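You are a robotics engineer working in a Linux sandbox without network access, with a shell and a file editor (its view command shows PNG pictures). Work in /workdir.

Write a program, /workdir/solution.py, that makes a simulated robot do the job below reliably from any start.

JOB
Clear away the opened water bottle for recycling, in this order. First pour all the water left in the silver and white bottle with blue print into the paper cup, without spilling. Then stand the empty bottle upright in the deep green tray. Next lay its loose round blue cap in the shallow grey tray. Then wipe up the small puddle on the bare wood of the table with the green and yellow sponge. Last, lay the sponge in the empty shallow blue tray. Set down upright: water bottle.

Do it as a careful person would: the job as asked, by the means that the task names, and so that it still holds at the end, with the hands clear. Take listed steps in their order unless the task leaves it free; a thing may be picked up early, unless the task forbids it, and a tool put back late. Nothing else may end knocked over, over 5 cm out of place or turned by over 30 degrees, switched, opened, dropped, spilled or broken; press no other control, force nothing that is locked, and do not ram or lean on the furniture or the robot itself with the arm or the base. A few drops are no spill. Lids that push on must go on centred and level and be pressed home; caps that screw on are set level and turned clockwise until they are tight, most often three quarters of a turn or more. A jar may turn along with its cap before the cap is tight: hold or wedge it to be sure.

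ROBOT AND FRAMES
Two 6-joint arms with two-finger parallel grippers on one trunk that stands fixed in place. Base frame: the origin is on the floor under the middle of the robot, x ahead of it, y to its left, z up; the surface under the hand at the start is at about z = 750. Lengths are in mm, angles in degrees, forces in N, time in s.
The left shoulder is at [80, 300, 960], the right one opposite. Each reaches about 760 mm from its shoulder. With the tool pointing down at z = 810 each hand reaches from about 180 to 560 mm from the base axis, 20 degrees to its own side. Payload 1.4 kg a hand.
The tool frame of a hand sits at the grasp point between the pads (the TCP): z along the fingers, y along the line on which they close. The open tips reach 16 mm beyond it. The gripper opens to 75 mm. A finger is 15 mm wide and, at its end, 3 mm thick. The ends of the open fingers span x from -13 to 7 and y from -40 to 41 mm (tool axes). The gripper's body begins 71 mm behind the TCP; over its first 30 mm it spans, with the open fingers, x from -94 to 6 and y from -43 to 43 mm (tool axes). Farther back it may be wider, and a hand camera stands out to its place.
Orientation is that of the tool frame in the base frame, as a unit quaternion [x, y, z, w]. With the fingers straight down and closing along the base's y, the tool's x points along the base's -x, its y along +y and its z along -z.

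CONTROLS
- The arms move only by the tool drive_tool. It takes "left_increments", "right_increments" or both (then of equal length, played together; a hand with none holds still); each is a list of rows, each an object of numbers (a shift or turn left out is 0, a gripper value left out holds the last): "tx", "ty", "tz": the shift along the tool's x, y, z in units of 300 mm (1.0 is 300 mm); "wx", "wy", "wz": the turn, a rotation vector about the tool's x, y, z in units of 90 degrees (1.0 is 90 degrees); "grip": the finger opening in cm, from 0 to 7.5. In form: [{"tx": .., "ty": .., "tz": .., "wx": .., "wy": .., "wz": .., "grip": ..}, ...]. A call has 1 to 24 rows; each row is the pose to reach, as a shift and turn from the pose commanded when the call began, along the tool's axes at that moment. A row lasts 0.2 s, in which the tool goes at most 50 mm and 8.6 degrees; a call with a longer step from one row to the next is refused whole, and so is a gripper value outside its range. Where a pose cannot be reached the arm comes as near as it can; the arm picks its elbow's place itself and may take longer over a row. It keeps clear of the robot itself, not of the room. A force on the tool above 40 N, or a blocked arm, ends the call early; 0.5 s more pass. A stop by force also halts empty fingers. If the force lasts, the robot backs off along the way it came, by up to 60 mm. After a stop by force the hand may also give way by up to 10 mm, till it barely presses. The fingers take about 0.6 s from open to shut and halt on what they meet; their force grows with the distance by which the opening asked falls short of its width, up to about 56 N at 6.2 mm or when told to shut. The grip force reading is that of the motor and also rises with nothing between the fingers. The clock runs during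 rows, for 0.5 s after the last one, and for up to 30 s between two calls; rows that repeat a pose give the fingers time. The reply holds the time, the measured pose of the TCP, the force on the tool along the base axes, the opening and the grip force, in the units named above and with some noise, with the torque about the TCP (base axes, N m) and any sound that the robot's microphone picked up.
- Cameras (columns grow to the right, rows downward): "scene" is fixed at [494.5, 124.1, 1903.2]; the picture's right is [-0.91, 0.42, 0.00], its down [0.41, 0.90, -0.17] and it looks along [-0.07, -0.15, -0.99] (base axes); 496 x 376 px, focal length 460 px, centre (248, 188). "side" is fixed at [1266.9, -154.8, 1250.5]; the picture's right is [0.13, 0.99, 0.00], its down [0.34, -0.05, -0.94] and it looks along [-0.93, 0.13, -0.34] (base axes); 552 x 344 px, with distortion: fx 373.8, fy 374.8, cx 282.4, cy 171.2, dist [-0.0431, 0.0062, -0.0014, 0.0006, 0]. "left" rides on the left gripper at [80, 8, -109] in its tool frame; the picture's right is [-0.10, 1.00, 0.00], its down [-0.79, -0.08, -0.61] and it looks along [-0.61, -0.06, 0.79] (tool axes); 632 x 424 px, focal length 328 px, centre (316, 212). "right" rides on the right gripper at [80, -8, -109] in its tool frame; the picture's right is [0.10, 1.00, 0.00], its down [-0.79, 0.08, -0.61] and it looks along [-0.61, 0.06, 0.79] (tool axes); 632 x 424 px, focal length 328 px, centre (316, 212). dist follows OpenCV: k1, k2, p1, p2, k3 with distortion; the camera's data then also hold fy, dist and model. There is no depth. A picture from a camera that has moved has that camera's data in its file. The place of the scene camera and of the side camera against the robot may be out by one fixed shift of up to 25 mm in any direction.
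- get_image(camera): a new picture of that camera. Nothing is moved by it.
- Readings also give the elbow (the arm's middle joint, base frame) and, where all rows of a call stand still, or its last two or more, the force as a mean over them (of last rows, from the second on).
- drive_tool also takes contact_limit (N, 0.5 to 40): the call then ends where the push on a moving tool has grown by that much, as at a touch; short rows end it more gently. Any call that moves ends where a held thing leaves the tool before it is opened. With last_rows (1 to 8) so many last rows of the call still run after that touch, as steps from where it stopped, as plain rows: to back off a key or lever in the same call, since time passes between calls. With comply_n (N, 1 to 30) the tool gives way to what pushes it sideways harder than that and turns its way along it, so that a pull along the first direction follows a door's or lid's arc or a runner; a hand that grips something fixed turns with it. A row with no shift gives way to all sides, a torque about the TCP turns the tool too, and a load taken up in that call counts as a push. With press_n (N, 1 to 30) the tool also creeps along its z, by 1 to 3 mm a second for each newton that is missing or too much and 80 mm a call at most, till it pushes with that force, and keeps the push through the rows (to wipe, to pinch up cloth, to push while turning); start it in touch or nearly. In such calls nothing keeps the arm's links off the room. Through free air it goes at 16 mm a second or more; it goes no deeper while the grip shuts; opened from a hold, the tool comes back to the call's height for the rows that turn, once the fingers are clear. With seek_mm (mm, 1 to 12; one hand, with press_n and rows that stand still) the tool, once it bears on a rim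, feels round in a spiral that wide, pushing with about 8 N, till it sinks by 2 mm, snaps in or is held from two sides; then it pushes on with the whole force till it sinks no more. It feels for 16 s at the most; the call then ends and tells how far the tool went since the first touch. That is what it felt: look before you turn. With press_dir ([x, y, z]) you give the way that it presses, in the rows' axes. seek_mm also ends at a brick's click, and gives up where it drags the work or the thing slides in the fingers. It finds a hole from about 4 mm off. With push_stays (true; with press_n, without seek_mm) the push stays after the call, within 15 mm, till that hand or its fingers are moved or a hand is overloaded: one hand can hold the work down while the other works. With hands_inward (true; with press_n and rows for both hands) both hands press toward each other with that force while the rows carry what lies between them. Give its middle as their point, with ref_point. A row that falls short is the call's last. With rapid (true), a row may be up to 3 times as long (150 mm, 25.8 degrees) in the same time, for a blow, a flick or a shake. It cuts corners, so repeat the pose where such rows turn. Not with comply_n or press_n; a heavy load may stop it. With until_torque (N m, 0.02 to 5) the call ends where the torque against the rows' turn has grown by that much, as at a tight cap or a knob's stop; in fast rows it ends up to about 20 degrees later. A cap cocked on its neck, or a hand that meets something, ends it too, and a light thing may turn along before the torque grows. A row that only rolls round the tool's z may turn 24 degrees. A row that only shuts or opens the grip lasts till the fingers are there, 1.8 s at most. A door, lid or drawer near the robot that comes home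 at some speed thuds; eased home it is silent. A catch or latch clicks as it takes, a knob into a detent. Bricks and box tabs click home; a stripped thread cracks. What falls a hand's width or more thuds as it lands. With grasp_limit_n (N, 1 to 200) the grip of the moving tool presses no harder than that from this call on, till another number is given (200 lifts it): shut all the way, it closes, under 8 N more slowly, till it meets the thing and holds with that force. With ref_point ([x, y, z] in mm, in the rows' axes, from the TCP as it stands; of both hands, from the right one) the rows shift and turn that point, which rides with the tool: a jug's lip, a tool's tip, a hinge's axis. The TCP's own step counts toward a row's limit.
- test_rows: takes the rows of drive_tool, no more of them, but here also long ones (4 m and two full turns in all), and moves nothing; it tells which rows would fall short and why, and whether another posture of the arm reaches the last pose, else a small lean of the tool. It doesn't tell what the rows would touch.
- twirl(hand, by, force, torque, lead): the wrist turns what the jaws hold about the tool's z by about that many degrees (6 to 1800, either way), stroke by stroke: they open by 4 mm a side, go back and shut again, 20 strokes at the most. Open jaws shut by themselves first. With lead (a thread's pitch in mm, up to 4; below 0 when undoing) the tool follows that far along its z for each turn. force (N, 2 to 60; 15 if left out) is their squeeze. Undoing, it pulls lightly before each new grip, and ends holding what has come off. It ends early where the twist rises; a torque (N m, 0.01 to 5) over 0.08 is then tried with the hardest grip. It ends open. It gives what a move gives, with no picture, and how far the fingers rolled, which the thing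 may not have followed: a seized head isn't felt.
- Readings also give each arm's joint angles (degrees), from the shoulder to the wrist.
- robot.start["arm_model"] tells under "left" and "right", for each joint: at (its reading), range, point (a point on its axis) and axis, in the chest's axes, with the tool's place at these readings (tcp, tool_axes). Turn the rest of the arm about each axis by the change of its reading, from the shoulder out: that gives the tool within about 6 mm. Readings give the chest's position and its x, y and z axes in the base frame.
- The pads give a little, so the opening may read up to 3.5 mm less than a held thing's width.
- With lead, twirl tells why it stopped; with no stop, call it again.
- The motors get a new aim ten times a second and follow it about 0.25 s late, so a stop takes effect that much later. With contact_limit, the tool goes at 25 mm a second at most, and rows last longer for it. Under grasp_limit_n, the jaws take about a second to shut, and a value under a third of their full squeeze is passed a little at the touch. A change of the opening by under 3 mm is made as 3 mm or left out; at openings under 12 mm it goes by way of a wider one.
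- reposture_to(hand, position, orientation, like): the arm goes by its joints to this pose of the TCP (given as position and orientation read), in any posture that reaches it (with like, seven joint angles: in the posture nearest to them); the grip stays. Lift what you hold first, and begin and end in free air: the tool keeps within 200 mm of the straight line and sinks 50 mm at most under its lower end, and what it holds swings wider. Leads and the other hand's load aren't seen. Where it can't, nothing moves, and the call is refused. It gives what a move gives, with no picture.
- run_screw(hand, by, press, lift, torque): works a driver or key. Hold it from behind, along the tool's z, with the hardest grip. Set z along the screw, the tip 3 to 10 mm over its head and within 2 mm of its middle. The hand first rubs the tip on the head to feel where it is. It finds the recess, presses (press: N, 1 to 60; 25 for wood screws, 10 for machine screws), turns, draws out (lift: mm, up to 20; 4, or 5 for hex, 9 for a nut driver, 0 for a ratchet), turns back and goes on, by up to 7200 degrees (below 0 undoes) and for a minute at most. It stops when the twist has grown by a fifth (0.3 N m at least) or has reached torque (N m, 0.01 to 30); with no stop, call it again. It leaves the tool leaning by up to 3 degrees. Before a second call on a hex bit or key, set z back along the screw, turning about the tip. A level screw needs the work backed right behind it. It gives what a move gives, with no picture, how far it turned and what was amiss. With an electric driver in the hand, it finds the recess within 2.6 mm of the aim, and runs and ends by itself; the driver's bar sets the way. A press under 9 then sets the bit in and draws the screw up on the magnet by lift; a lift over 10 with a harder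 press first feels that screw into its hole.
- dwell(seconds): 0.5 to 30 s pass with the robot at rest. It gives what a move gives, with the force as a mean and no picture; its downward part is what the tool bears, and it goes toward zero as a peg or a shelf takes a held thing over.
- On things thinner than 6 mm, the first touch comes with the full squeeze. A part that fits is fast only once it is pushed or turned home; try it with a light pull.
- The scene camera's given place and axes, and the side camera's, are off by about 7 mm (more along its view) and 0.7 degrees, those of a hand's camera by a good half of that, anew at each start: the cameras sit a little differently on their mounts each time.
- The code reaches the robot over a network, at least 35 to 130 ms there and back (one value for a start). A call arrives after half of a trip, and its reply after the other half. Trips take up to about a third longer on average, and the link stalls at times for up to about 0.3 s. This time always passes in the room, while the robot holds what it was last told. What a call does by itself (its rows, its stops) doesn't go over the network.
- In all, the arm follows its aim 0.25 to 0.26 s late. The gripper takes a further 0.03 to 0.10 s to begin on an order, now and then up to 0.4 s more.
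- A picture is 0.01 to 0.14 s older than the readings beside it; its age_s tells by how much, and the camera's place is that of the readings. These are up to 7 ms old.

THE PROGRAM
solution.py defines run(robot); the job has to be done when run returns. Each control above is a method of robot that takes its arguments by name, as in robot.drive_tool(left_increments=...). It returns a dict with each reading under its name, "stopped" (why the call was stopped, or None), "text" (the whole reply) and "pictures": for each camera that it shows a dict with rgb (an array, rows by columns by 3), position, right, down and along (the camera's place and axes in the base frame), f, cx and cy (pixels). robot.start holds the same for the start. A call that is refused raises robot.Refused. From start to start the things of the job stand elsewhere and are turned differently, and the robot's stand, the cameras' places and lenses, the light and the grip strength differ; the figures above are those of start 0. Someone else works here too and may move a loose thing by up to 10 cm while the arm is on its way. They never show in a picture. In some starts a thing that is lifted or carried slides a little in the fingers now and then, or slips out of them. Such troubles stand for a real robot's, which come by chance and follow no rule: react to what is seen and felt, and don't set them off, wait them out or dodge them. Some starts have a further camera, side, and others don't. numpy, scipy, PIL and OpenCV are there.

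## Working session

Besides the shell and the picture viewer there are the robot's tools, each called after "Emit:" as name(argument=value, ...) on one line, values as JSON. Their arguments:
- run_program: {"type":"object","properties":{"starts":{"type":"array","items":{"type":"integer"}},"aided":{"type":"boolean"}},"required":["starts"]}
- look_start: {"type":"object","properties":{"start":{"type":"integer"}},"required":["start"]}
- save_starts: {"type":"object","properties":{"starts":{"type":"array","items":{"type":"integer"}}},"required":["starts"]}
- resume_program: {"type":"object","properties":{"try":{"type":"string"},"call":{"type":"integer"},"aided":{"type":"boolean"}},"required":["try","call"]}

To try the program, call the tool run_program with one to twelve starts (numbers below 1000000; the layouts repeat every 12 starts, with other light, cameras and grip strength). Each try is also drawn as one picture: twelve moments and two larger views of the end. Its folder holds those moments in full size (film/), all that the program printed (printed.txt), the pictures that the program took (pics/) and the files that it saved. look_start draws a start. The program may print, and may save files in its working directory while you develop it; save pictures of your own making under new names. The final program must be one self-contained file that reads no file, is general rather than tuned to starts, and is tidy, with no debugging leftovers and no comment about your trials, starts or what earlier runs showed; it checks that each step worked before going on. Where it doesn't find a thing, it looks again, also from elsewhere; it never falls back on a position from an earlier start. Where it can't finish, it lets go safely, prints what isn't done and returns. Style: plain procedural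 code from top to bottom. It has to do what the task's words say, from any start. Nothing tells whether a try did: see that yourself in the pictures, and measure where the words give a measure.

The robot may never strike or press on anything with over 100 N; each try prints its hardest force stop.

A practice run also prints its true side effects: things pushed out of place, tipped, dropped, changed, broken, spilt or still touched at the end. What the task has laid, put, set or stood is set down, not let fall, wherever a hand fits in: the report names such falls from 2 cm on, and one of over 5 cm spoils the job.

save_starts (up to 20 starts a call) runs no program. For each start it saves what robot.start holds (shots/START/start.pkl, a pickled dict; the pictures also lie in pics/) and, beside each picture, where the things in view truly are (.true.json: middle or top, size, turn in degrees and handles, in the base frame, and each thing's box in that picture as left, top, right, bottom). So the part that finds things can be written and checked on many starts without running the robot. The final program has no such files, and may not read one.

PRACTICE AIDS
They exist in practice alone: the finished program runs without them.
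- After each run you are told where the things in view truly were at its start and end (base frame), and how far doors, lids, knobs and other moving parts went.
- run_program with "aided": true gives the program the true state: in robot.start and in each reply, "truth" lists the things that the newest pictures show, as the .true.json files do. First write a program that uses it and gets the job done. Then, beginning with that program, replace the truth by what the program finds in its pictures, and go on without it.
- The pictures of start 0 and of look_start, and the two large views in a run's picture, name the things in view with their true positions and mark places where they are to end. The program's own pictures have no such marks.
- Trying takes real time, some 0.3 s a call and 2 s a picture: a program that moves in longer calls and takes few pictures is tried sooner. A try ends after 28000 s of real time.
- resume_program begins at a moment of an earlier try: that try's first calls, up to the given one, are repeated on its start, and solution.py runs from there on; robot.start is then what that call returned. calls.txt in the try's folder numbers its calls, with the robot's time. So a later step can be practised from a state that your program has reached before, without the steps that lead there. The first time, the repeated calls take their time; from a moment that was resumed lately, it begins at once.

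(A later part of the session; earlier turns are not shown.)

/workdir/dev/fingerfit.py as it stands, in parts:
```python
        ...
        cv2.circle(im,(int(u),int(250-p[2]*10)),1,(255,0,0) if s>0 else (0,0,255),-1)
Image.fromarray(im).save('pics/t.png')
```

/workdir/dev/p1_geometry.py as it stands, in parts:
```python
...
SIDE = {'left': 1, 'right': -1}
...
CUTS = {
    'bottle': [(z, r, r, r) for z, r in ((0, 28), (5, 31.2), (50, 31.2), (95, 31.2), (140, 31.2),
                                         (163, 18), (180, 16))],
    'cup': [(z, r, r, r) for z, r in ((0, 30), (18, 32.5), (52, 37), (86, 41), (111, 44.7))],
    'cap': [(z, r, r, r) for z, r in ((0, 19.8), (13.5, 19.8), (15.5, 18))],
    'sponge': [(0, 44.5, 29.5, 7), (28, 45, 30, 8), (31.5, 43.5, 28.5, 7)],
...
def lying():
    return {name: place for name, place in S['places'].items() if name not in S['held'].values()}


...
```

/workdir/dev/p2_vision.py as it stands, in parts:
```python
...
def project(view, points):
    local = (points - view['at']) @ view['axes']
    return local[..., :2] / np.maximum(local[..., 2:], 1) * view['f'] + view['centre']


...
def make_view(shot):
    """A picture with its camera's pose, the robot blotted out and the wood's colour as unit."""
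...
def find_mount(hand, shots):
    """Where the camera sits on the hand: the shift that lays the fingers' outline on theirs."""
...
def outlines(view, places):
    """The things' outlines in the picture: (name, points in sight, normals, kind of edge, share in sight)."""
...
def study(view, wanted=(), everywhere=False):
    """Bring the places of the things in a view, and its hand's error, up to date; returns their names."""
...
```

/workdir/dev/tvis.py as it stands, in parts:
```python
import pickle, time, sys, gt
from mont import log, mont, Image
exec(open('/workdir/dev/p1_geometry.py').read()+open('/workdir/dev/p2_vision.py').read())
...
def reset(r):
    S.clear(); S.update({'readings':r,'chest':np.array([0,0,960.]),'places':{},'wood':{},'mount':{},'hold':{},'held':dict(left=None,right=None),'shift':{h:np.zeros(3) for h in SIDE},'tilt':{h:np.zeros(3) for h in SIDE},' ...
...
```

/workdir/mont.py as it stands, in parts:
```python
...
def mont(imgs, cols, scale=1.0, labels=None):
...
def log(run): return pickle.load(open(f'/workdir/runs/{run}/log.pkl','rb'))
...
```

```bash
cd /workdir && cat dev/e2.py dev/mot.py dev/kin.py mont.py; cat dev/e3.py; cat dev/gt.py
```

```text
def run(robot):
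    S['robot']=robot; note(robot.start)
    try: main()
    finally: dump()
def at(hand,p,R,tag,how=None,pic=True,**o):
    r=(how or go)(hand,p,R,**o); show(hand,np.array(p),R,tag)
    if pic: snap(hand,tag)
    return r
def fine(hand,p,R,tag,**o):
    at(hand,p,R,tag,pic=False,**o); at(hand,p,R,tag+'b',**o)
def grip(hand,w,**o):
    r=note(S['robot'].drive_tool(**{hand+'_increments':[{'grip':w/10}]*2},**o)); show(hand,tag='grip'); print(r['stopped'],[l for l in r['text'].split('\n') if 'sound' in l or 'hear' in l])
def pourpose(cup,al,sg,tau,p0,h=100):
    Rb=turn([0,0,1],al)@turn([0,1,0],tau)
    lip=np.array([cup[0],cup[1],862+np.interp(tau,[0,45,70,90,110,135],[130,90,50,32,25,25])])-turn([0,0,1],al)@[np.interp(tau,[0,45,70,90,135],[90,35,15,15,5]),0,0]
    return lip-Rb@[16,0,180-h],Rb@tool(sg,p0)
def main():
    for h in SIDE:
        snap(h,'start'); p,R=pose(h); go(h,p+[0,0,100],R)
    swing('left',[330,520,1020],tool(35,65)); swing('right',[330,-520,1020],tool(-35,65))
    snap('scene','parked')
    T=S['truth']; up=np.array([0,0,1.])
    b=np.array(T['water can']['centre']); b[2]=850; az=np.degrees(np.arctan2(b[1]-300,b[0]-60)); u=turn(up,az)[:,0]
    at('left',b-u*110+up*160,tool(az,75),'l1',swing)
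    at('left',b-u*85+up*60,tool(az,35),'l3',swing)
    R=tool(az,18)
    fine('left',b-u*65,R,'l4')
    fine('left',b,R,'l5',mm=10)
    grip('left',0); snap('left','held'); snap('side','held')
    at('left',b+up*60,R,'lift',mm=12); snap('side','lift'); print(S['truth']['water can'])
    c=np.array(T['paper cup']['centre']); az=np.degrees(np.arctan2(c[1]-300,c[0]-60))
    at('right',[c[0]-110,c[1]-200,930],tool(55,50),'watch',swing)
    P=lambda t: pourpose(c,az-75,45,t,18)
    at('left',*P(0),'p0',mm=15,deg=3)
    t0=0
    for t1,step in ((50,3),(70,2),(80,1.5),(90,1.5),(100,1.5),(115,2),(135,2),(135,2)):
        n=int(max(5,np.ceil((t1-t0)/step))); r=play('left',[P(t) for t in np.linspace(t0,t1,n+1)[1:]]); t0=t1
        show('left',*P(t1),f'tau{t1}'); snap('right',f'tau{t1}'); snap('left',f'tau{t1}'); print('   ',S['truth']['water can'],S['truth']['paper cup'],[l for l in r['text'].split('\n') if 'sound' in l or 'hear' in l])
    snap('side','poured'); snap('scene','poured')
    play('left',[P(t) for t in np.linspace(135,0,28)[1:]])
    snap('scene','back')
    g=np.array(T['green dice tray']['centre']); g[2]=852; az=np.degrees(np.arctan2(g[1]-300,g[0]-60)); R=tool(az,18); u=turn(up,az)[:,0]
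    at('left',g+up*70,R,'over',mm=20,deg=4)
    at('left',g+up*15,R,'low',mm=10)
    at('left',g-up*15,R,'touch',mm=3,contact_limit=6)
    print(S['truth']['water can'])
    grip('left',75); p,R=pose('left'); at('left',p-u*70+up*10,R,'away',mm=10); at('left',p-u*90+up*120,tool(az,40),'away2')
    swing('left',[330,520,1020],tool(35,65))
    k=np.array(T['water can cap']['centre']); R=tool(20,90)
    at('right',k+up*120,R,'c0',swing); fine('right',k+up*50,R,'c1',mm=15)
    at('right',k-up*10,R,'c2',mm=3,contact_limit=6); p,_=pose('right'); at('right',p+up*3,R,'c3')
    grip('right',0,grasp_limit_n=20); at('right',p+up*70,R,'c4',mm=15)
    k=np.array(T['grey plate tray']['centre']); R=tool(0,90)
    at('right',k+up*70,R,'c5'); at('right',k+up*25,R,'c6',mm=10); at('right',k-up*10,R,'c7',mm=3,contact_limit=6); grip('right',55); p,_=pose('right'); at('right',p+up*70,R,'c8',mm=15); grip('right',75)
    t=T['sponge']; cs=np.array(t['corners'])[:,:2]; e=max([cs[1]-cs[0],cs[2]-cs[1]],key=np.linalg.norm); yaw=(np.degrees(np.arctan2(e[1],e[0]))+90)%180-90
    k=np.array(t['centre'])+[5,2,0]; R=tool(yaw,90)
    at('right',k+up*120,R,'s0'); fine('right',k+up*50,R,'s1',mm=15); k[2]=780; fine('right',k,R,'s2',mm=8)
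    grip('right',0,grasp_limit_n=20); snap('right','s3'); snap('side','s3'); at('right',k+up*70,R,'s4',mm=15); print(S['truth']['sponge'])
    w=np.array([550,-165,780.]); R=tool(0,90)
    at('right',w+up*60+[-50,0,0],R,'w0'); at('right',w+up*15+[-50,0,0],R,'w1',mm=10); at('right',w-up*20+[-50,0,0],R,'w2',mm=3,contact_limit=6)
    p,_=pose('right')
    for j,dx in enumerate((80,0,80,0)):
        at('right',p+[dx,0,0],R,f'w3{j}',mm=10,press_n=5); print(S['truth']['sponge'])
    p,_=pose('right'); at('right',p+up*80,R,'w4',mm=15); snap('side','w4')
    t=T['blue card tray']; k=np.array(t['centre'])+[5,2,0]; k[2]=782; R=tool((t['yaw']+180)%180-90,90)
    at('right',k+up*80,R,'b0'); fine('right',k+up*25,R,'b1',mm=10); at('right',k-up*20,R,'b2',mm=3,contact_limit=5); grip('right',75); p,_=pose('right'); at('right',p+up*90,R,'b3',mm=12); print(S['truth']['sponge'])
    swing('right',[330,-520,1020],tool(-35,65)); snap('scene','end')
S={}
def note(r):
    if 'left_position' in r: S['now']=r
    if r.get('truth'): S.setdefault('truth',{}).update({t['name']:t for t in r['truth'] if 'centre' in t})
    return r
def pose(hand):
    r=S['now']; return np.array(r[hand+'_position']),Rot.from_quat(r[hand+'_orientation']).as_matrix()
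def angle(A,B): return np.degrees(Rot.from_matrix(A.T@B).magnitude())
def line(a,b,mm=35,deg=7):
    n=int(max(1,np.ceil(np.linalg.norm(b[0]-a[0])/mm),np.ceil(angle(a[1],b[1])/deg)))
    w=Rot.from_matrix(a[1].T@b[1]).as_rotvec()
    return [(a[0]+(b[0]-a[0])*k/n,a[1]@Rot.from_rotvec(w*k/n).as_matrix()) for k in range(1,n+1)]
def play(hand,path,grip=None,**opt):
    ref=pose(hand)
    for i in range(0,len(path),24):
        rows=[]
        for p,R in path[i:i+24]:
            t=ref[1].T@(p-ref[0])/300; w=Rot.from_matrix(ref[1].T@R).as_rotvec()/(np.pi/2)
            row=dict(zip(('tx','ty','tz','wx','wy','wz'),map(float,[*t,*w])))
            if grip is not None: row['grip']=grip/10
            rows.append(row)
        r=note(S['robot'].drive_tool(**{hand+'_increments':rows},**opt))
        ref=path[i:i+24][-1]
        if r['stopped']:
            print('STOP',hand,r['stopped']); return r
    return r
def go(hand,p,R,mm=35,deg=7,**opt):
    return play(hand,line(pose(hand),(np.array(p,float),R),mm,deg),**opt)
def swing(hand,p,R,mm=35,deg=7,**opt):
    a=pose(hand); qa=joints(hand,*a); qb=joints(hand,np.array(p,float),R)
    assert qb is not None and (qb>LOW).all() and (qb<HIGH).all(),(hand,p,qb)
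    n=2
    while True:
        path=[forward(hand,qa+(qb-qa)*k/n) for k in range(n+1)]
        if all(np.linalg.norm(u[0]-v[0])<mm and angle(u[1],v[1])<deg for u,v in zip(path,path[1:])): break
        n+=1
    return play(hand,path[1:],**opt)
def snap(cam,tag):
    r=note(S['robot'].get_image(camera=cam)); pic=r['pictures'][cam]
    S.setdefault('log',[]).append((tag,cam,pic,{k:v for k,v in S['now'].items() if k not in('pictures','text')},dict(S.get('truth',{}))))
    return pic
def dump():
    import pickle; pickle.dump(S.get('log',[]),open('log.pkl','wb'))
def show(hand,p=None,R=None,tag=''):
    a=pose(hand); r=S['now']
    print(tag,hand,'t',r['time_s'],'pos',a[0].round(1),'err',None if p is None else (a[0]-p).round(1),None if R is None else np.degrees(Rot.from_matrix(a[1]@R.T).as_rotvec()).round(1),'F',r[hand+'_wrist_force'],'T',r[hand+'_torque'],'w',r[hand+'_grip_width'],r[hand+'_finger_force'],'q',r[hand+'_joint angles'])
import numpy as np
from scipy.spatial.transform import Rotation as Rot
SIDE={'left':1.0,'right':-1.0}
UPPER,FORE,KINK,LINK=264.0,252.2,13.77,74.0
WRIST=np.array([-44.0,0,-166.3])
LOW=np.array([-148,-88,2,-88,2,-118.0]); HIGH=np.array([173,118,175,88,178,118.0])
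def turn(axis,deg):
    a=np.asarray(axis,float); return Rot.from_rotvec(a/np.linalg.norm(a)*np.radians(deg)).as_matrix()
def tool(yaw,pitch,roll=0):
    """fingers point along azimuth yaw, pitch below horizontal; camera underneath"""
    base=np.array([[0,0,1.],[0,1,0],[-1,0,0]])
    return turn([0,0,1],yaw)@turn([0,1,0],pitch)@base@turn([0,0,1],roll)
def joints(hand,p,R):
    s=SIDE[hand]
    w=p+R@WRIST-[60,300*s,960]
    az=np.arctan2(w[1],w[0]); out=np.array([np.cos(az),np.sin(az),0]); n=np.array([-out[1],out[0],0])
    z=R[:,2]
    t3=np.arctan2(z@out,z[2])%(2*np.pi)
    if t3>1.6*np.pi: t3-=2*np.pi
    link=out*np.sin(t3)+np.array([0,0,np.cos(t3)])
    j5=90+s*np.degrees(np.arcsin(np.clip(z@n,-1,1)))
    x0=np.cross(n,link)
    j6=s*np.degrees(np.arctan2(x0@R[:,1],x0@R[:,0]))
    r,h=w@out-20-LINK*np.sin(t3),w[2]-LINK*np.cos(t3)
    d=np.hypot(r,h)
    c=(d*d-UPPER**2-FORE**2)/(2*UPPER*FORE)
    if abs(c)>1: return None
    bend=np.arccos(c)
    j2=np.degrees(np.arctan2(r,h)-np.arctan2(FORE*np.sin(bend),UPPER+FORE*np.cos(bend)))
    j3=np.degrees(bend)+KINK
    return np.array([-s*np.degrees(az),j2,j3,np.degrees(t3)-j2-j3,j5,j6])
def margin(hand,p,R):
    q=joints(hand,p,R)
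    if q is None: return -99
    return min((q-LOW).min(),(HIGH-q).min(),q[2]-KINK-15)
def fk(model,q7):
    T=np.eye(4)
    for a,ax,pt,q in zip(model['at'],model['axis'],model['point'],q7):
        if np.linalg.norm(ax)==0: continue
        R=turn(ax,q-a); M=np.eye(4); M[:3,:3]=R; M[:3,3]=np.array(pt)-R@pt; T=T@M
    return T[:3,:3]@model['tcp']+T[:3,3]+[0,0,960],T[:3,:3]@np.array(model['tool_axes']).T
def forward(hand,q):
    s=SIDE[hand]; az=-s*q[0]
    t=np.radians([q[1],q[1]+q[2]-KINK,q[1]+q[2]+q[3]]); L=np.array([UPPER,FORE,LINK])
    Z=turn([0,0,1],az)
    w=np.array([60,300*s,960])+Z@[20+L@np.sin(t),0,L@np.cos(t)]
    R=Z@turn([0,1,0],np.degrees(t[2]))@turn([1,0,0],-s*(q[4]-90))@turn([0,0,1],-s*q[5])
    return w-R@WRIST,R
import sys, pickle, numpy as np, cv2
from PIL import Image
def mont(imgs, cols, scale=1.0, labels=None):
    h=max(i.shape[0] for i in imgs); w=max(i.shape[1] for i in imgs)
    rows=(len(imgs)+cols-1)//cols
    H,W=int(h*scale),int(w*scale)
    out=np.zeros((rows*H,cols*W,3),np.uint8)
    for k,i in enumerate(imgs):
        j=cv2.resize(i,None,fx=scale,fy=scale,interpolation=cv2.INTER_CUBIC if scale>1 else cv2.INTER_AREA)[:H,:W].copy()
        if labels: cv2.putText(j,str(labels[k]),(4,18),0,0.6,(255,0,255),2)
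        out[(k//cols)*H:(k//cols)*H+j.shape[0],(k%cols)*W:(k%cols)*W+j.shape[1]]=j
    return out
def load(s): return pickle.load(open(f'/workdir/shots/{s}/start.pkl','rb'))
def log(run): return pickle.load(open(f'/workdir/runs/{run}/log.pkl','rb'))
def gam(x,g=0.6): return (255*(x/255.)**g).astype(np.uint8)
import json
def truth(s):
    T={}
    for c in ('scene','left','right','side'):
        try: t=json.load(open(f'/workdir/shots/{s}/pics/000_{c}.true.json'))
        except: continue
        for x in t['things']:
            if 'centre' in x: T[x['name']]=x
    return T
def run(robot):
    S['robot']=robot; note(robot.start)
    try: main()
    finally: dump()
def at(hand,p,R,tag,how=None):
    (how or swing)(hand,p,R,mm=45,deg=8); snap(hand,tag)
def azim(hand,p): return np.degrees(np.arctan2(p[1]-300*SIDE[hand],p[0]-60))
def main():
    up=np.array([0,0,1.])
    for h in SIDE:
        snap(h,'start'); p,R=pose(h); go(h,p+[0,0,105],R)
    for h,s in SIDE.items():
        at(h,[170,490*s,1020],tool(60*s,75),'park')
    snap('scene','parked')
    T=S['truth']; P=lambda n: np.array(T[n]['centre'])*[1,1,0]+750*up
    c=P('paper cup'); a=azim('right',c)
    at('right',np.array([60,-300,1020])+turn(up,a)[:,0]*240,tool(a,72),'watch')
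    snap('scene','watch')
    at('left',[290,300,1020],tool(0,85),'wide')
    b=P('water can'); a=azim('left',b); u=turn(up,a)[:,0]
    at('left',b-u*110+up*255,tool(a,72),'l1')
    at('left',b-u*80+up*195,tool(a,45),'l2')
    if margin('left',b-u*60+up*135,tool(a,20))>2:
        at('left',b-u*60+up*135,tool(a,20),'l3',go)
    at('left',b-u*110+up*255,tool(a,72),'l1b')
    swing('left',[170,490,1020],tool(60,75),mm=45,deg=8)
    at('right',[290,-300,1020],tool(0,85),'wide')
    k=P('water can cap'); a=azim('right',k); u=turn(up,a)[:,0]
    at('right',k-u*70+up*150,tool(a,75),'c0')
    at('right',k-u*30+up*65,tool(a-15,62),'c1')
    at('right',k-u*70+up*150,tool(a,75),'c2')
    k=P('grey plate tray'); a=azim('right',k); u=turn(up,a)[:,0]
    at('right',k-u*70+up*140,tool(a,70),'g0')
    at('right',k-u*25+up*70,tool(a,62),'g1')
    for n,tag in (('sponge','s'),('blue card tray','b')):
        t=T[n]; k=P(n); a=azim('right',k)
        if n=='sponge':
            cs=np.array(t['corners'])[:,:2]; e=max([cs[1]-cs[0],cs[2]-cs[1]],key=np.linalg.norm); y=np.degrees(np.arctan2(e[1],e[0]))
        else: y=t['yaw']+90
        y=(y-a+90)%180-90+a; u=turn(up,y)[:,0]
        for j,(back,h,pi) in enumerate(((60,160,70),(35,85,64),(60,160,70))):
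            if margin('right',k-u*back+up*h,tool(y,pi))>0: at('right',k-u*back+up*h,tool(y,pi),f'{tag}{j}')
    at('right',[290,-300,1020],tool(0,85),'wide2')
from mont import *
from kin import *
from fit0 import ring,box,place,contour
from scipy.ndimage import map_coordinates, gaussian_filter
R0=np.array([[-0.0975,0.9952,0],[-.7872,-.0771,-.6119],[-0.609,-0.0597,0.791]]).T
u,_,vt=np.linalg.svd(R0); R0=u@vt
MOUNT={'left':(np.array([80,8,-108.6]),R0),'right':(np.array([80,-8,-108.6]),np.diag([1,-1,1])@R0@np.diag([-1,1,1]))}
mounts=pickle.load(open('/tmp/mounts.pkl','rb')); mounts[14,'right']=np.array([-9,0,9,0,0,0.])
def mount(s,h):
    m=mounts[s,h]+[1.5,0,0,0,0,0]; c,R=MOUNT['left']; c=c+m[:3]; R=Rot.from_rotvec(np.radians(m[3:])).as_matrix()@R
    return (c,R) if h=='left' else (c*[1,-1,1],np.diag([1,-1,1])@R@np.diag([-1,1,1]))
def proj(pic,P,c,R):
    q=(P-c)@R; return q[...,:2]/np.maximum(q[...,2:],1)*pic['f']+[pic['cx'],pic['cy']]-0.5
def syaw(t):
    c=np.array(t['corners'])[:,:2]; e=max([c[1]-c[0]+c[2]-c[3],c[2]-c[1]+c[3]-c[0]],key=np.linalg.norm); return np.degrees(np.arctan2(e[1],e[0]))
def models(T):
    M=[]
    for n,l,w,h in (('green dice tray',150,150,28),('grey plate tray',104,104,12.4),('blue card tray',76,104,10)):
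        t=T[n]; M.append((n,place(np.vstack([box(l,w,0,4),box(l,w,h,4)]),t['centre'],t['yaw']),1))
    t=T['sponge']
    M.append(('sponge',place(np.vstack([box(90,60,1,7),box(90,60,31,7)]),t['centre'],syaw(t)),1))
    M.append(('cap',place(np.vstack([ring(19.8,0),ring(19.8,15.5)]),T['water can cap']['centre'],0),1))
    M.append(('cup',place(np.vstack([ring(30,0),ring(44.7,111)]),T['paper cup']['centre'],0),0))
    M.append(('bottle',place(np.vstack([ring(28,0),ring(31.2,5),ring(31.2,140)]),T['water can']['centre'],0),0))
    M.append(('mouth',place(ring(15,180),T['water can']['centre'],0),1))
    return M
def fmask(pic,c,R):
    m=np.zeros(pic['rgb'].shape[:2],np.uint8)
    for s in (1,-1):
        P=np.array([[9,35,19],[9,42,19],[-8,35,19],[9,68,-62],[-94,35,-62],[9,35,-62],[-94,68,-62]])*[1,s,1]
        cv2.fillConvexPoly(m,cv2.convexHull(proj(pic,P,c,R).astype(np.int32)),1)
    cv2.fillConvexPoly(m,cv2.convexHull(proj(pic,np.array([[x,y,z] for x in (9,-94) for y in (-80,80) for z in(-60,-90)]),c,R).astype(np.int32)),1)
    return cv2.dilate(m,np.ones((5,5)))>0
def points(pic,M,c,R,fm):
    H,W=fm.shape;PP=[];NN=[];SS=[];II=[]
    hulls=[(np.linalg.norm(P.mean(0)[:2]-c[:2]),cv2.convexHull(proj(pic,P,c,R).astype(np.float32))) for n,P,s in M if n in('cup','bottle','sponge') and ((P-c)@R[:,2]).min()>30]
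    for i,(n,P,sg) in enumerate(M):
        if ((P-c)@R[:,2]).min()<30: continue
        p,nn=contour(proj(pic,P,c,R),P); uv=proj(pic,p,c,R)
        ok=(uv[:,0]>3)&(uv[:,0]<W-4)&(uv[:,1]>3)&(uv[:,1]<H-4); p,nn,uv=p[ok],nn[ok],uv[ok]
        ok=~fm[uv[:,1].astype(int),uv[:,0].astype(int)]
        d=np.linalg.norm(P.mean(0)[:2]-c[:2])
        for dd,h in hulls:
            if dd<d-20: ok&=np.array([cv2.pointPolygonTest(h,(float(a),float(b)),True)<-3 for a,b in uv],bool)
        PP.append(p[ok]);NN.append(nn[ok]);SS.append(np.full(ok.sum(),sg));II.append(np.full(ok.sum(),i))
    return np.vstack(PP),np.vstack(NN),np.concatenate(SS),np.concatenate(II)
def fitcam(pic,M,c,R,fm,ranges=(10,6,4,3,3),search=True):
    im=gaussian_filter(np.sqrt(pic['rgb']/255.),(0.8,0.8,0))
    if search:
        g=gaussian_filter(im.min(2),2); gy,gx=np.gradient(g); gx[fm]=0; gy[fm]=0
        P,N,SG,I=points(pic,M,c,R,fm); A=np.array([[a,b,e] for a in np.arange(-8,8.1,.5) for b in np.arange(-8,8.1,.5) for e in np.arange(-6,6.1,1.5)])
        P,N,SG=P[::2],N[::2],SG[::2]
        Rs=R@Rot.from_rotvec(np.radians(A)).as_matrix(); q=(P-c)@Rs; uv=np.clip((q[...,:2]/q[...,2:]*pic['f']+[pic['cx'],pic['cy']]).astype(int),0,[fm.shape[1]-1,fm.shape[0]-1])
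        v=gx[uv[...,1],uv[...,0]]*N[:,0]+gy[uv[...,1],uv[...,0]]*N[:,1]; sc=(np.where(SG,v,abs(v)*.3)).sum(1); R=Rs[sc.argmax()]
    for rg in ranges:
        P,N,SG,I=points(pic,M,c,R,fm); uv=proj(pic,P,c,R)
        s=np.arange(-rg-1,rg+1.01,0.25); pts=uv[:,None]+s[None,:,None]*N[:,None]
        prof=np.stack([map_coordinates(im[...,k],[pts[...,1],pts[...,0]],order=1,mode='nearest') for k in range(3)],-1)
        d=prof[:,4:]-prof[:,:-4]; s=s[2:-2]
        g=np.where(SG[:,None],np.maximum(prof.min(2)[:,4:]-prof.min(2)[:,:-4],0),np.linalg.norm(d,axis=2)/1.7)
        k=np.argmax(g*np.exp(-0.5*(s/rg)**2),1); tgt=uv+s[k,None]*N; w0=np.minimum(g.max(1)/0.05,1)*np.where(SG,1,.4)
        for it in range(6):
            uv=proj(pic,P,c,R); r=((tgt-uv)*N).sum(1); J=[]
            for j in range(6):
                d=np.zeros(6); d[j]=1e-3
                J.append(((proj(pic,P,c+d[:3],Rot.from_rotvec(np.radians(d[3:])).as_matrix()@R)-uv)*N).sum(1)/1e-3)
            J=np.array(J).T; w=w0/(1+(r/(rg/2.5))**2)**2; Hh=J.T@(J*w[:,None])
            d=np.linalg.solve(Hh+np.diag([.03]*3+[.1]*3)*rg,J.T@(w*r)); c=c+d[:3]; R=Rot.from_rotvec(np.radians(d[3:])).as_matrix()@R
    return c,R,r,Hh,I
def draw(pic,M,c,R,k=1):
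    im=cv2.resize(pic['rgb'],None,fx=k,fy=k,interpolation=cv2.INTER_CUBIC)
    for n,P,s in M:
        if ((P-c)@R[:,2]).min()<30: continue
        h=cv2.convexHull(((proj(pic,P,c,R)+.5)*k-.5).astype(np.float32)); cv2.polylines(im,[(h*16).astype(np.int32)],True,(255,0,255),1,cv2.LINE_AA,4)
    return im
if __name__=='__main__':
    out={}
    for s in range(12,24):
        L=log(f'005_start{s}'); M=models(L[-1][4]); line=[]
        for i,(tag,cam,pic,r,T) in enumerate(L):
            if tag in('park','l3'): continue
            if cam=='scene':
                u,_,vt=np.linalg.svd(np.array([pic['right'],pic['down'],pic['along']]).T); c,R=pic['position'],u@vt; fm=np.zeros(pic['rgb'].shape[:2],bool)
            else:
                Rt=Rot.from_quat(r[cam+'_orientation']).as_matrix(); mc,mR=mount(s,cam); c,R=r[cam+'_position']+Rt@mc,Rt@mR; fm=fmask(pic,mc,mR)
            c1,R1,res,Hh,I=fitcam(pic,M,c,R,fm)
            out[s,i]=dict(tag=tag,cam=cam,c=c1,R=R1,c0=c,R0=R,H=Hh,res=res,I=I,r=r,fm=np.packbits(fm)); line.append(f'{tag}:{np.median(abs(res)):.1f}')
        print(s,*line)
    pickle.dump(out,open('/tmp/gt.pkl','wb'))
```

View /workdir/start0/pics/000_scene.png

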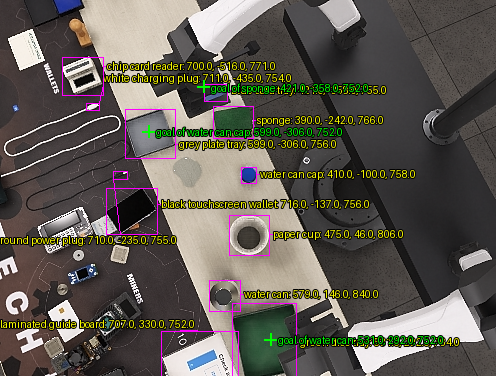

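```bash
cd /workdir && ls /tmp/*.pkl; (./py dev/tvis.py 12 13 14 15 16 17 > /tmp/a.txt 2>&1 &) ; ./py dev/tvis.py 18 19 20 21 22 23 > /tmp/b.txt 2>&1; sleep 5; cat /tmp/a.txt /tmp/b.txt
```

```text
/tmp/gt.pkl
/tmp/means.pkl
/tmp/mounts.pkl
12 mount [ 0.5 -0.5  0.4] [ 0.4 -0.7  0.5] missing set() scene shift [-3.8 -3.6] res [2.4 1.5 6.7 2.5 0.  0.3 1.6] puddle (291, array([ 549.8, -173.6]), array([74., 86.])) 1.83 1.15 4
    wide:3 JUMP[('cup', 34), ('green tray', 25)] l1:4(3.8,3) JUMP[('cup', 45), ('green tray', 23)] l2:1(0.7,-3) l3:0 MISS wide:5 watch:4(0.5,2) watch:7 c0:3(1.6,-3) c1:1(0.5,-7) g0:1(0.3,-6) g1:1(1.5,-4) s0:4(2.5,-6) JUMP[('grey tray', 21)] s1:3(2.5,-14) b0:3(1.7,-13) b1:2(0.9,-8) | shift [ 6.5 -6.2  8.8] [ 8.8  4.  -5.2] tilt [-0.3 -2. ] [-2.5 -0.4] 8
13 mount [-0.2 -0.8  0.8] [-0.2 -0.6  0.4] missing set() scene shift [-17.6  14.7] res [0.9 1.  5.5 3.1 0.9 1.1 1.7] puddle (278, array([549.5, -76. ]), array([74., 84.])) 1.64 0.66 4
    wide:4 l1:7(1.5,-5) l2:3(1.1,-3) l3:0 MISS wide:5 JUMP[('cup', 27)] watch:5(0.6,-5) JUMP[('cup', 20)] watch:7 c0:3(0.3,-4) c1:2(0.6,-4) g0:1(0.5,-8) g1:1(0.1,-2) s0:4(1.5,11) s1:2(2.4,-11) b0:2(0.9,-7) b1:2(0.9,-5) | shift [-2.3  1.7 -7.7] [  5.7 -10.3  -1. ] tilt [-0.2  1.7] [-1.3  0.9] 8
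14 mount [-0.1 -0.3  0.2] [-2.9 -1.8 13.3] missing set() scene shift [9.3 1.6] res [ 4.8  4.2  6.2 10.5  2.7  3.   5.3] puddle (493, array([ 502.5, -131.2]), array([76., 96.])) 1.8 1.6 4
    wide:3 JUMP[('cup', 22), ('green tray', 19)] l1:4(1.6,2) l2:2(0.5,1) l3:0 MISS wide:5 JUMP[('cup', 26)] watch:5(0.6,2) watch:6 c0:3(3.7,6) JUMP[('grey tray', 18)] c1:2(0.8,-3) g0:1(1.0,1) JUMP[('grey tray', 28)] g1:1(5.6,12) s0:3(12.0,-11) s1:3(1.6,-14) JUMP[('grey tray', 22)] b0:2(1.3,-7) JUMP[('grey tray', 25)] b1:1(1.3,-4) | shift [ -7.1   2.9 -12.9] [ 1.1 -3.1 -2.9] tilt [-0.4  3.2] [2.  0.3] 8
15 mount [-0.5 -0.7  0.6] [ 0.1 -0.8  0.4] missing set() scene shift [11.6  1. ] res [0.6 5.9 6.1 3.8 0.  3.4 3.5] puddle (385, array([ 554.1, -179.3]), array([76., 86.])) 1.8 1.17 5
    wide:3 l1:6(0.6,-1) l2:1(9.2,22) JUMP[('bottle', 27)] l3:0 MISS wide:5 JUMP[('bottle', 30)] watch:7(2.9,-7) watch:5 c0:4(3.6,6) c1:2(1.5,-7) g0:1(3.2,-19) g1:1(1.3,-6) s0:3(0.8,-0) s1:2(0.3,-3) b0:4(1.4,-10) b1:2(1.5,-10) | shift [ 9.9  5.7 -3.8] [11.1 -1.1 -3.4] tilt [-0.2  1.9] [-0.9 -0.9] 8
16 mount [ 0.2 -0.5  0.4] [ 0.  -0.6  0.6] missing set() scene shift [ 0.8 -0.1] res [2.6 1.9 3.1 3.7 1.3 0.2 0.8] puddle (313, array([548.7, -70.7]), array([74., 86.])) 1.77 0.94 5
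    wide:4 JUMP[('sponge', 19)] l1:5(1.0,-3) l2:2(0.3,-1) l3:0 MISS wide:5 JUMP[('sponge', 30)] watch:4(0.2,4) watch:7 c0:3(1.5,1) c1:2(0.3,-4) g0:1(0.3,-7) g1:1(0.9,-3) s0:1(0.2,-2) s1:1(0.4,-5) b0:2(1.5,-4) b1:2(1.2,-2) | shift [-6.4 -3.9  7.9] [ 0.3 -6.1 -1.1] tilt [ 1.6 -2. ] [0.7 0.7] 8
17 mount [-0.1 -0.7  0.6] [ 0.4 -0.6  0.4] missing set() scene shift [4.3 9.1] res [2.4 1.9 5.8 4.3 0.2 2.3 3.2] puddle (254, array([ 550.5, -133.4]), array([76., 72.])) 1.84 0.94 5
    wide:4 l1:5(0.2,-1) l2:2(9.2,22) l3:0 MISS wide:3 watch:6(10.0,-19) JUMP[('green tray', 67), ('blue tray', 22)] watch:6 JUMP[('green tray', 67), ('blue tray', 22)] c0:3(0.9,-4) JUMP[('grey tray', 21)] c1:1(0.4,-9) g0:2(8.8,-1) g1:1(0.1,-1) s0:3(4.5,14) s1:3(1.0,-3) b1:1(1.1,-13) | shift [-5.2  8.7  2.1] [ 6.5 -7.1  3.2] tilt [1.3 0.6] [-0.2 -3.9] 8
18 mount [ 0.1 -0.8  0.8] [-0.  -0.6  0.5] missing set() scene shift [-6.6 -5.7] res [1.3 1.7 2.  1.  1.3 3.2 3.5] puddle (345, array([ 548.6, -173.7]), array([76., 86.])) 1.77 0.88 4
    wide:2 JUMP[('green tray', 21), ('cap', 21)] l1:4(1.1,-2) JUMP[('blue tray', 49)] l2:2(0.9,-2) l3:0 MISS wide:4 JUMP[('blue tray', 37)] watch:5(3.3,-10) JUMP[('green tray', 47)] watch:7 JUMP[('green tray', 26), ('cap', 21)] c0:2(0.6,-8) c1:1(0.7,-8) g0:1(3.5,1) g1:1(1.4,-4) s0:3(14.7,3) JUMP[('sponge', 22)] s1:2(1.7,-6) b0:4(1.1,-11) b1:3(1.3,-7) | shift [ 4.4  5.7 -9.6] [ 0.5 15.8  3.2] tilt [2.8 1.7] [-0.3 -0.7] 8
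19 mount [-0.6 -0.6  1.5] [ 1.  -0.6  0.7] missing set() scene shift [ 17.3 -25. ] res [1.1 3.8 2.2 3.4 1.6 0.6 0.5] puddle (202, array([ 498. , -125.9]), array([72., 84.])) 1.52 0.84 4
    wide:3 l1:6(0.4,-1) l2:4(1.0,-3) l3:0 MISS wide:5 watch:4(2.2,2) watch:7 c0:4(0.4,-4) c1:2(0.2,-5) g0:2(3.7,-9) g1:1(1.6,1) s0:3(1.9,-3) s1:2(2.8,-13) b0:2(1.0,-6) b1:2(1.2,-5) | shift [  3.7   3.1 -10.2] [ 2.6  1.7 -4.9] tilt [1.4 3.3] [0.8 2.9] 8
20 mount [ 0.2 -0.2  0.2] [-0.1 -0.7  0.5] missing {'bottle'} scene shift [ 5.4 -4.1] res [2.7 2.3 2.8 1.1 0.9 0.3] puddle (173, array([545.7, -82.4]), array([72., 68.])) 1.39 0.8 4
    wide:3 JUMP[('grey tray', 18)] l1:4(2.6,-2) l2:2(0.2,-1) l3:0 MISS wide:5 watch:5(1.1,-1) watch:7 JUMP[('grey tray', 18)] c0:3(0.3,-8) c1:1(0.1,-2) g0:2(8.3,0) g1:1(1.0,-4) s0:4(9.0,-1) s1:3(1.2,-7) b0:1(0.9,-12) b1:1(1.3,-14) | shift [ 1.1 -5.7 11.1] [ 1.   3.5 -0.6] tilt [-0.4 -3.1] [ 0.5 -0.1] 8
21 mount [ 0.  -0.7  0.4] [ 0.1 -0.3  0.3] missing set() scene shift [-28.    7.2] res [3.6 3.3 0.  6.7 0.7 6.3 7.3] puddle (342, array([ 501.4, -125.4]), array([72., 82.])) 1.88 0.91 5
    wide:3 JUMP[('green tray', 26)] l1:4(1.3,-2) l2:2(2.0,-4) l3:0 MISS wide:5 watch:5(0.4,-11) watch:5 JUMP[('green tray', 26)] c0:3(0.8,-0) c1:1(0.2,-6) g0:1(8.3,1) g1:1(0.1,-1) s0:3(9.0,0) s1:3(5.2,-10) b0:2(2.1,-3) b1:1(0.4,-11) | shift [15.1  2.2 -9.5] [1.  6.5 1.3] tilt [-1.2  3.4] [ 3.  -1.2] 8
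22 mount [-0.2 -0.5  0.9] [ 0.7 -0.8  0.9] missing set() scene shift [-32.4   1.9] res [3.3 0.  3.9 4.  1.  0.8 2.6] puddle (397, array([546.7, -76.2]), array([76., 96.])) 1.76 0.94 5
    wide:3 l1:4(1.2,-1) l2:2(0.5,-0) l3:0 MISS wide:5 JUMP[('cup', 26)] watch:4(14.2,2) JUMP[('cup', 21)] watch:7 c0:4(0.5,-4) c1:1(0.7,-5) g0:1(1.0,-9) g1:1(0.9,-4) s0:4(14.4,-13) JUMP[('sponge', 17)] s1:3(2.1,-15) b0:3(1.7,-11) b1:3(1.4,-9) | shift [-0.4  2.4 -6. ] [-1.6  4.2 -2.8] tilt [-0.7  1.1] [-1.8  2.3] 9
23 mount [ 0.1 -0.1  0.2] [ 0.4 -0.6  0.5] missing set() scene shift [ -7.  -19.9] res [ 6.4  1.5  7.3 11.9  2.4  5.3  7.9] puddle (275, array([502.3, -76.4]), array([70., 86.])) 1.61 0.83 4
    wide:3 l1:2(1.8,-2) l2:2(0.6,1) l3:0 MISS wide:5 watch:3(0.6,-6) JUMP[('grey tray', 21)] watch:7 JUMP[('grey tray', 21)] c0:2(0.5,-6) c1:1(1.4,-6) g0:1(8.1,1) g1:1(2.1,-7) s0:2(1.3,6) s1:2(0.4,-5) b0:3(0.9,-9) b1:1(1.0,-7) | shift [ 3.3  3.9 -3.4] [11.4 -8.3  2. ] tilt [ 1.8 -0.2] [1.1 0.3] 7
```

```bash
cd /workdir && cat > dev/ov.py <<'EOF'
from tvis import *
def overlay(view,rgb,places=None,k=1,col=(255,0,255)):
    im=cv2.resize(rgb,None,fx=k,fy=k,interpolation=cv2.INTER_CUBIC) if k!=1 else rgb.copy()
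    for n,pts,nn,kind,sh in outlines(view,places if places is not None else lying()):
        for u in (project(view,pts)+.5)*k-.5: cv2.circle(im,(int(u[0]*16),int(u[1]*16)),10,col,-1,cv2.LINE_AA,4)
    return im
def replay(s,seq,cb):
    L=log(f'005_start{s}'); T=L[-1][4]; reset(L[0][3]); sh=lambda i:(L[i][1],L[i][2],L[i][3])
    idx=lambda tag,cam:[i for i,l in enumerate(L) if l[:2]==(tag,cam)]
    for h in SIDE: find_mount(h,[sh(idx(t,h)[0]) for t in('start','park','wide')])
    v=make_view(sh(idx('parked','scene')[0])); study(v,list(CUTS))
    for tag,cam,want in seq:
        if not idx(tag,cam): continue
        i=idx(tag,cam)[0]; v=make_view(sh(i)); f=study(v,[want] if want else []); cb(s,tag,v,L[i][2]['rgb'],f,T)
if __name__=='__main__':
    ims=[];lab=[]
    def cb(s,tag,v,rgb,f,T):
        if tag in('l2','l3','c1','s1','b1','g1'): ims.append(overlay(v,rgb)); lab.append(f'{s} {tag} {f}')
    replay(int(sys.argv[1]),(('wide','left',None),('l1','left','bottle'),('l2','left','bottle'),('l3','left','bottle'),('wide','right',None),('c0','right','cap'),('c1','right','cap'),('g0','right','grey tray'),('g1','right','grey tray'),('s0','right','sponge'),('s1','right','sponge'),('b0','right','blue tray'),('b1','right','blue tray')),cb)
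    Image.fromarray(mont(ims,3,1,lab)).save('pics/t.png')
EOF
./py dev/ov.py 15
```

```text
(no output)
```

View /workdir/pics/t.png

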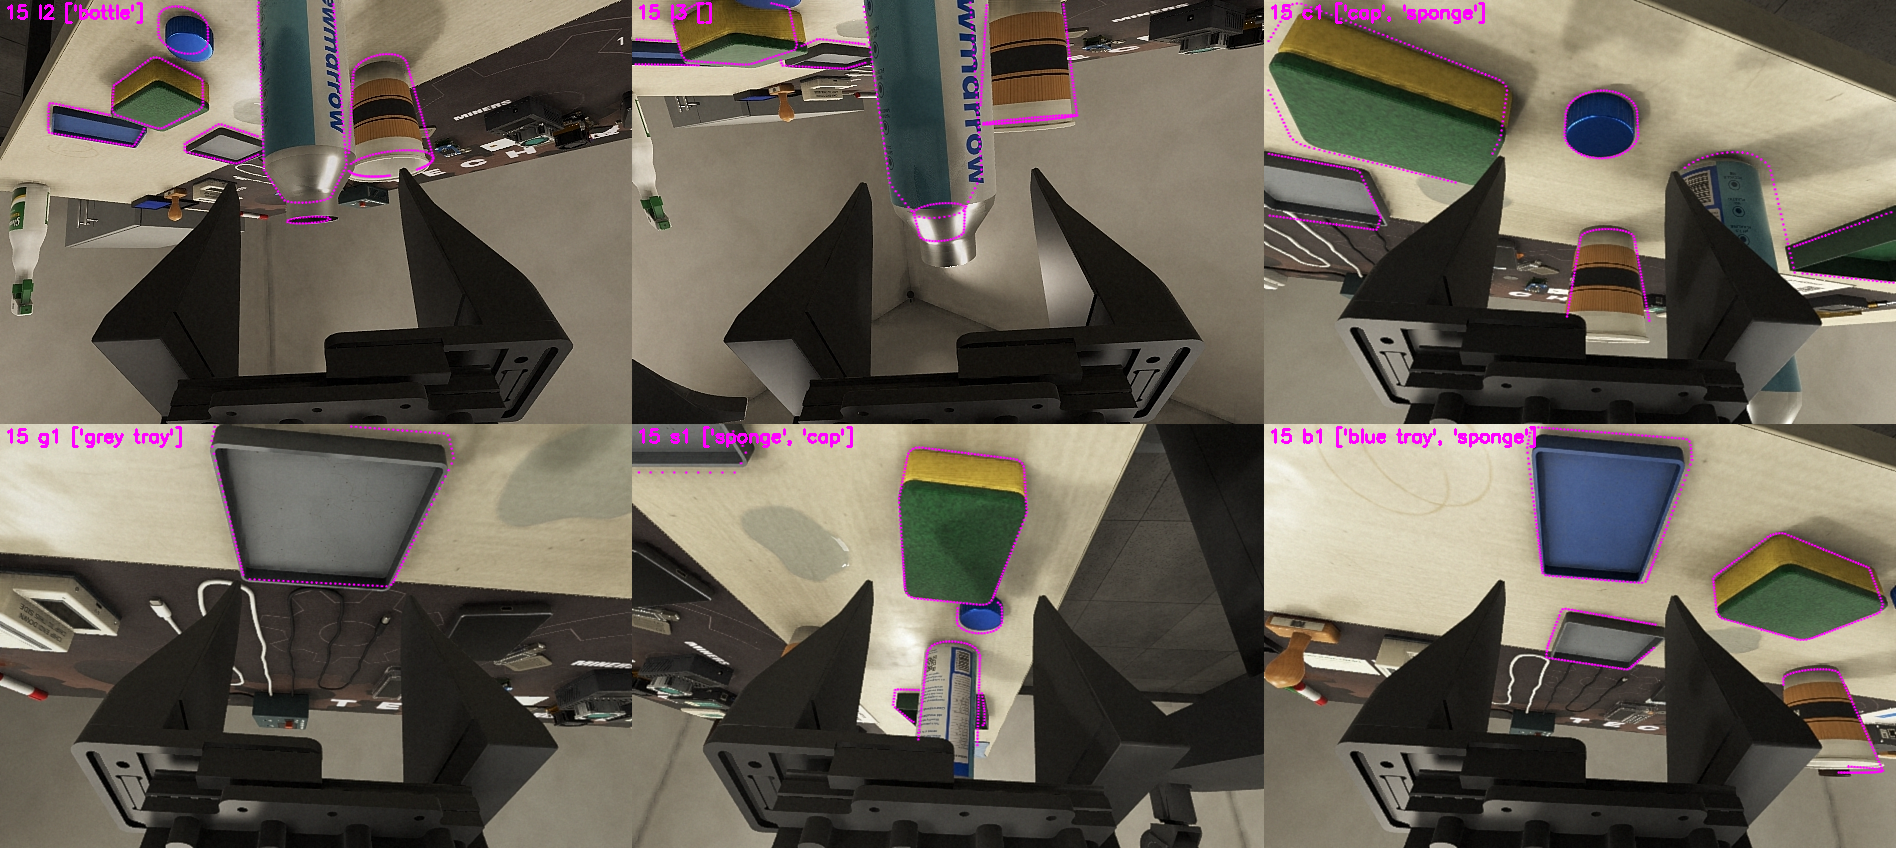

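```bash
cd /workdir && cat > /tmp/z.py <<'EOF'
from ov import *
L=log('005_start15'); T=L[-1][4]
for n in TN.values(): print(T[n])
ims=[]
def cb(s,tag,v,rgb,f,T):
    if tag in('b1','g1'):
        im=overlay(v,gam(rgb,.7),k=3); ims.append(im[:560,600:1420])
replay(15,(('wide','right',None),('g0','right','grey tray'),('g1','right','grey tray'),('b0','right','blue tray'),('b1','right','blue tray')),cb)
Image.fromarray(mont(ims,2,1)).save('pics/t.png')
EOF
./py /tmp/z.py
```

```text
{'name': 'water can', 'centre': [442.0, 3.0, 840.0], 'size': [63.0, 62.0, 180.0], 'yaw': -13.0, 'tilt': 0, 'foot_top_z': [750.0, 930.0]}
{'name': 'paper cup', 'centre': [594.0, -19.0, 806.0], 'size': [90.0, 88.0, 112.0], 'yaw': 27.0, 'tilt': 0, 'foot_top_z': [750.0, 862.0]}
{'name': 'water can cap', 'centre': [410.0, -100.0, 758.0], 'size': [40.0, 39.0, 16.0], 'yaw': -90.0, 'tilt': 0, 'foot_top_z': [750.0, 766.0]}
{'name': 'sponge', 'centre': [430.0, -201.0, 766.0], 'corners': [[465.0, -160.0, 753.0], [406.0, -153.0, 767.0], [395.0, -242.0, 779.0], [454.0, -249.0, 767.0]], 'top_z': 782.0}
{'name': 'green dice tray', 'centre': [459.0, 250.0, 764.0], 'size': [150.0, 150.0, 28.0], 'yaw': -173.0, 'tilt': 0, 'foot_top_z': [750.0, 778.0]}
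{'name': 'grey plate tray', 'centre': [590.0, -300.0, 756.0], 'size': [104.0, 104.0, 12.0], 'yaw': -90.0, 'tilt': 0, 'foot_top_z': [750.0, 762.0]}
{'name': 'blue card tray', 'centre': [416.0, -355.0, 755.0], 'size': [76.0, 104.0, 10.0], 'yaw': -80.0, 'tilt': 0, 'foot_top_z': [750.0, 760.0]}Traceback (most recent call last):
  File "/tmp/z.py", line 8, in <module>
    replay(15,(('wide','right',None),('g0','right','grey tray'),('g1','right','grey tray'),('b0','right','blue tray'),('b1','right','blue tray')),cb)
    ~~~~~~^^^^^^^^^^^^^^^^^^^^^^^^^^^^^^^^^^^^^^^^^^^^^^^^^^^^^^^^^^^^^^^^^^^^^^^^^^^^^^^^^^^^^^^^^^^^^^^^^^^^^^^^^^^^^^^^^^^^^^^^^^^^^^^^^^^^^^^^^^^
  File "/workdir/dev/ov.py", line 14, in replay
    i=idx(tag,cam)[0]; v=make_view(sh(i)); f=study(v,[want] if want else []); cb(s,tag,v,L[i][2]['rgb'],f,T)
                                                                              ~~^^^^^^^^^^^^^^^^^^^^^^^^^^^^
  File "/tmp/z.py", line 7, in cb
    im=overlay(v,gam(rgb,.7),k=3); ims.append(im[:560,600:1420])
                 ^^^
NameError: name 'gam' is not defined
```

View /workdir/pics/t.png

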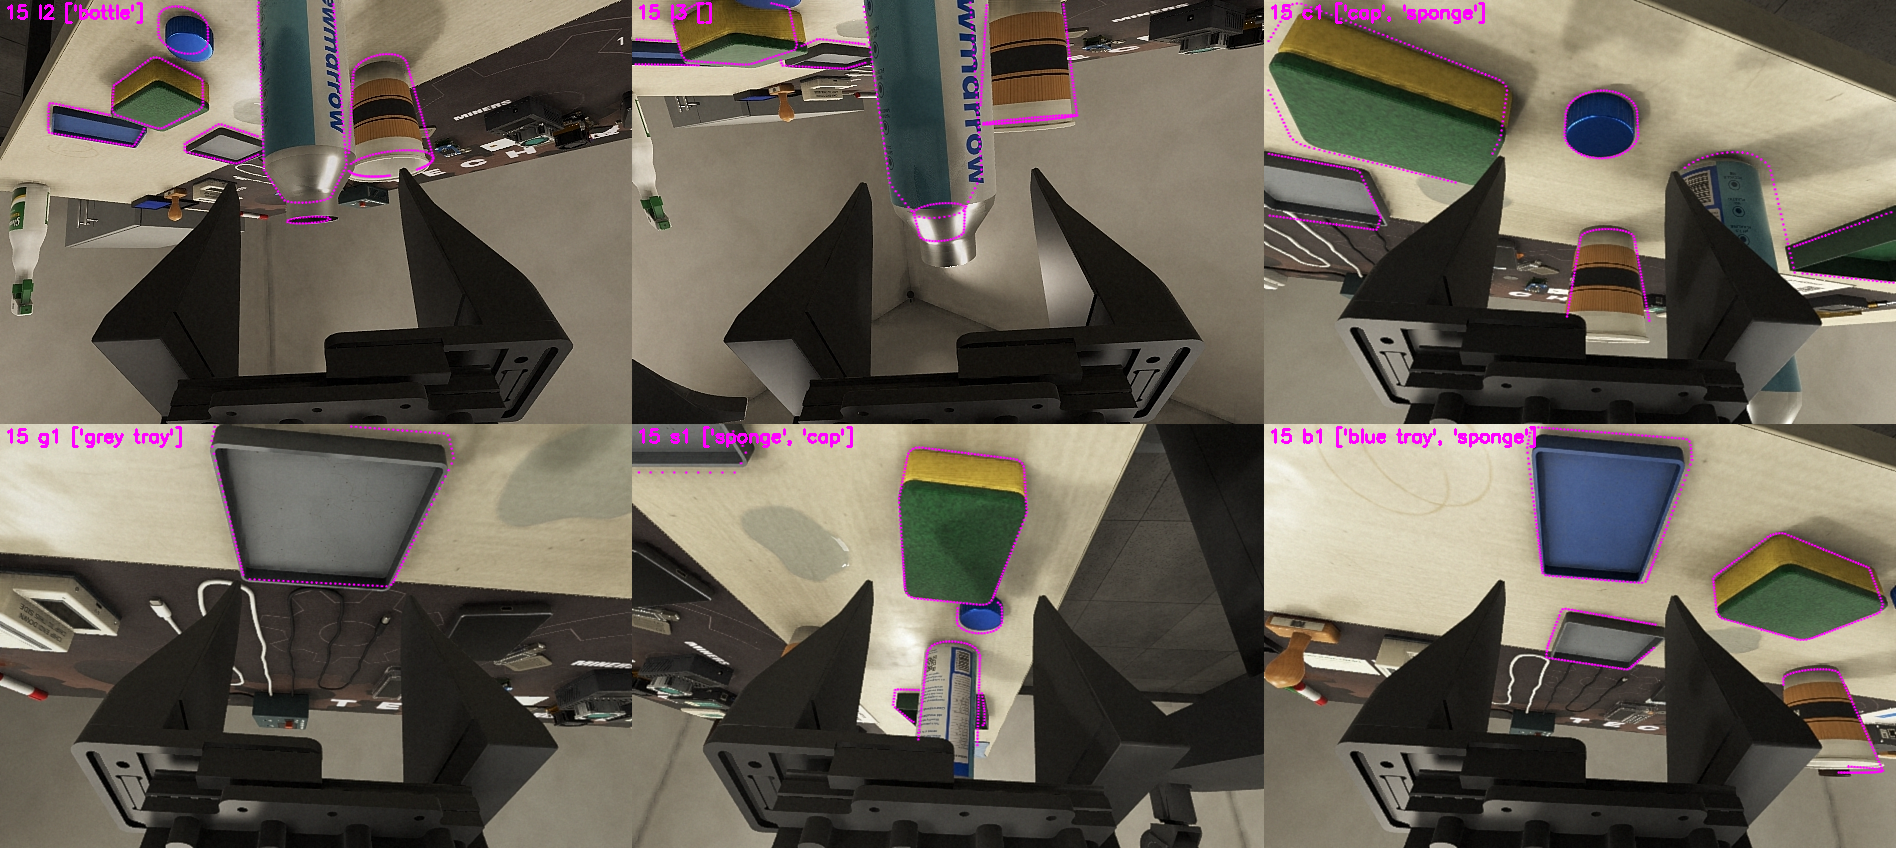

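```bash
cd /workdir && sed -i 's/from mont import log, mont, Image/from mont import log, mont, Image, gam/' dev/tvis.py && ./py /tmp/z.py >/dev/null
```

```text
(no output)
```

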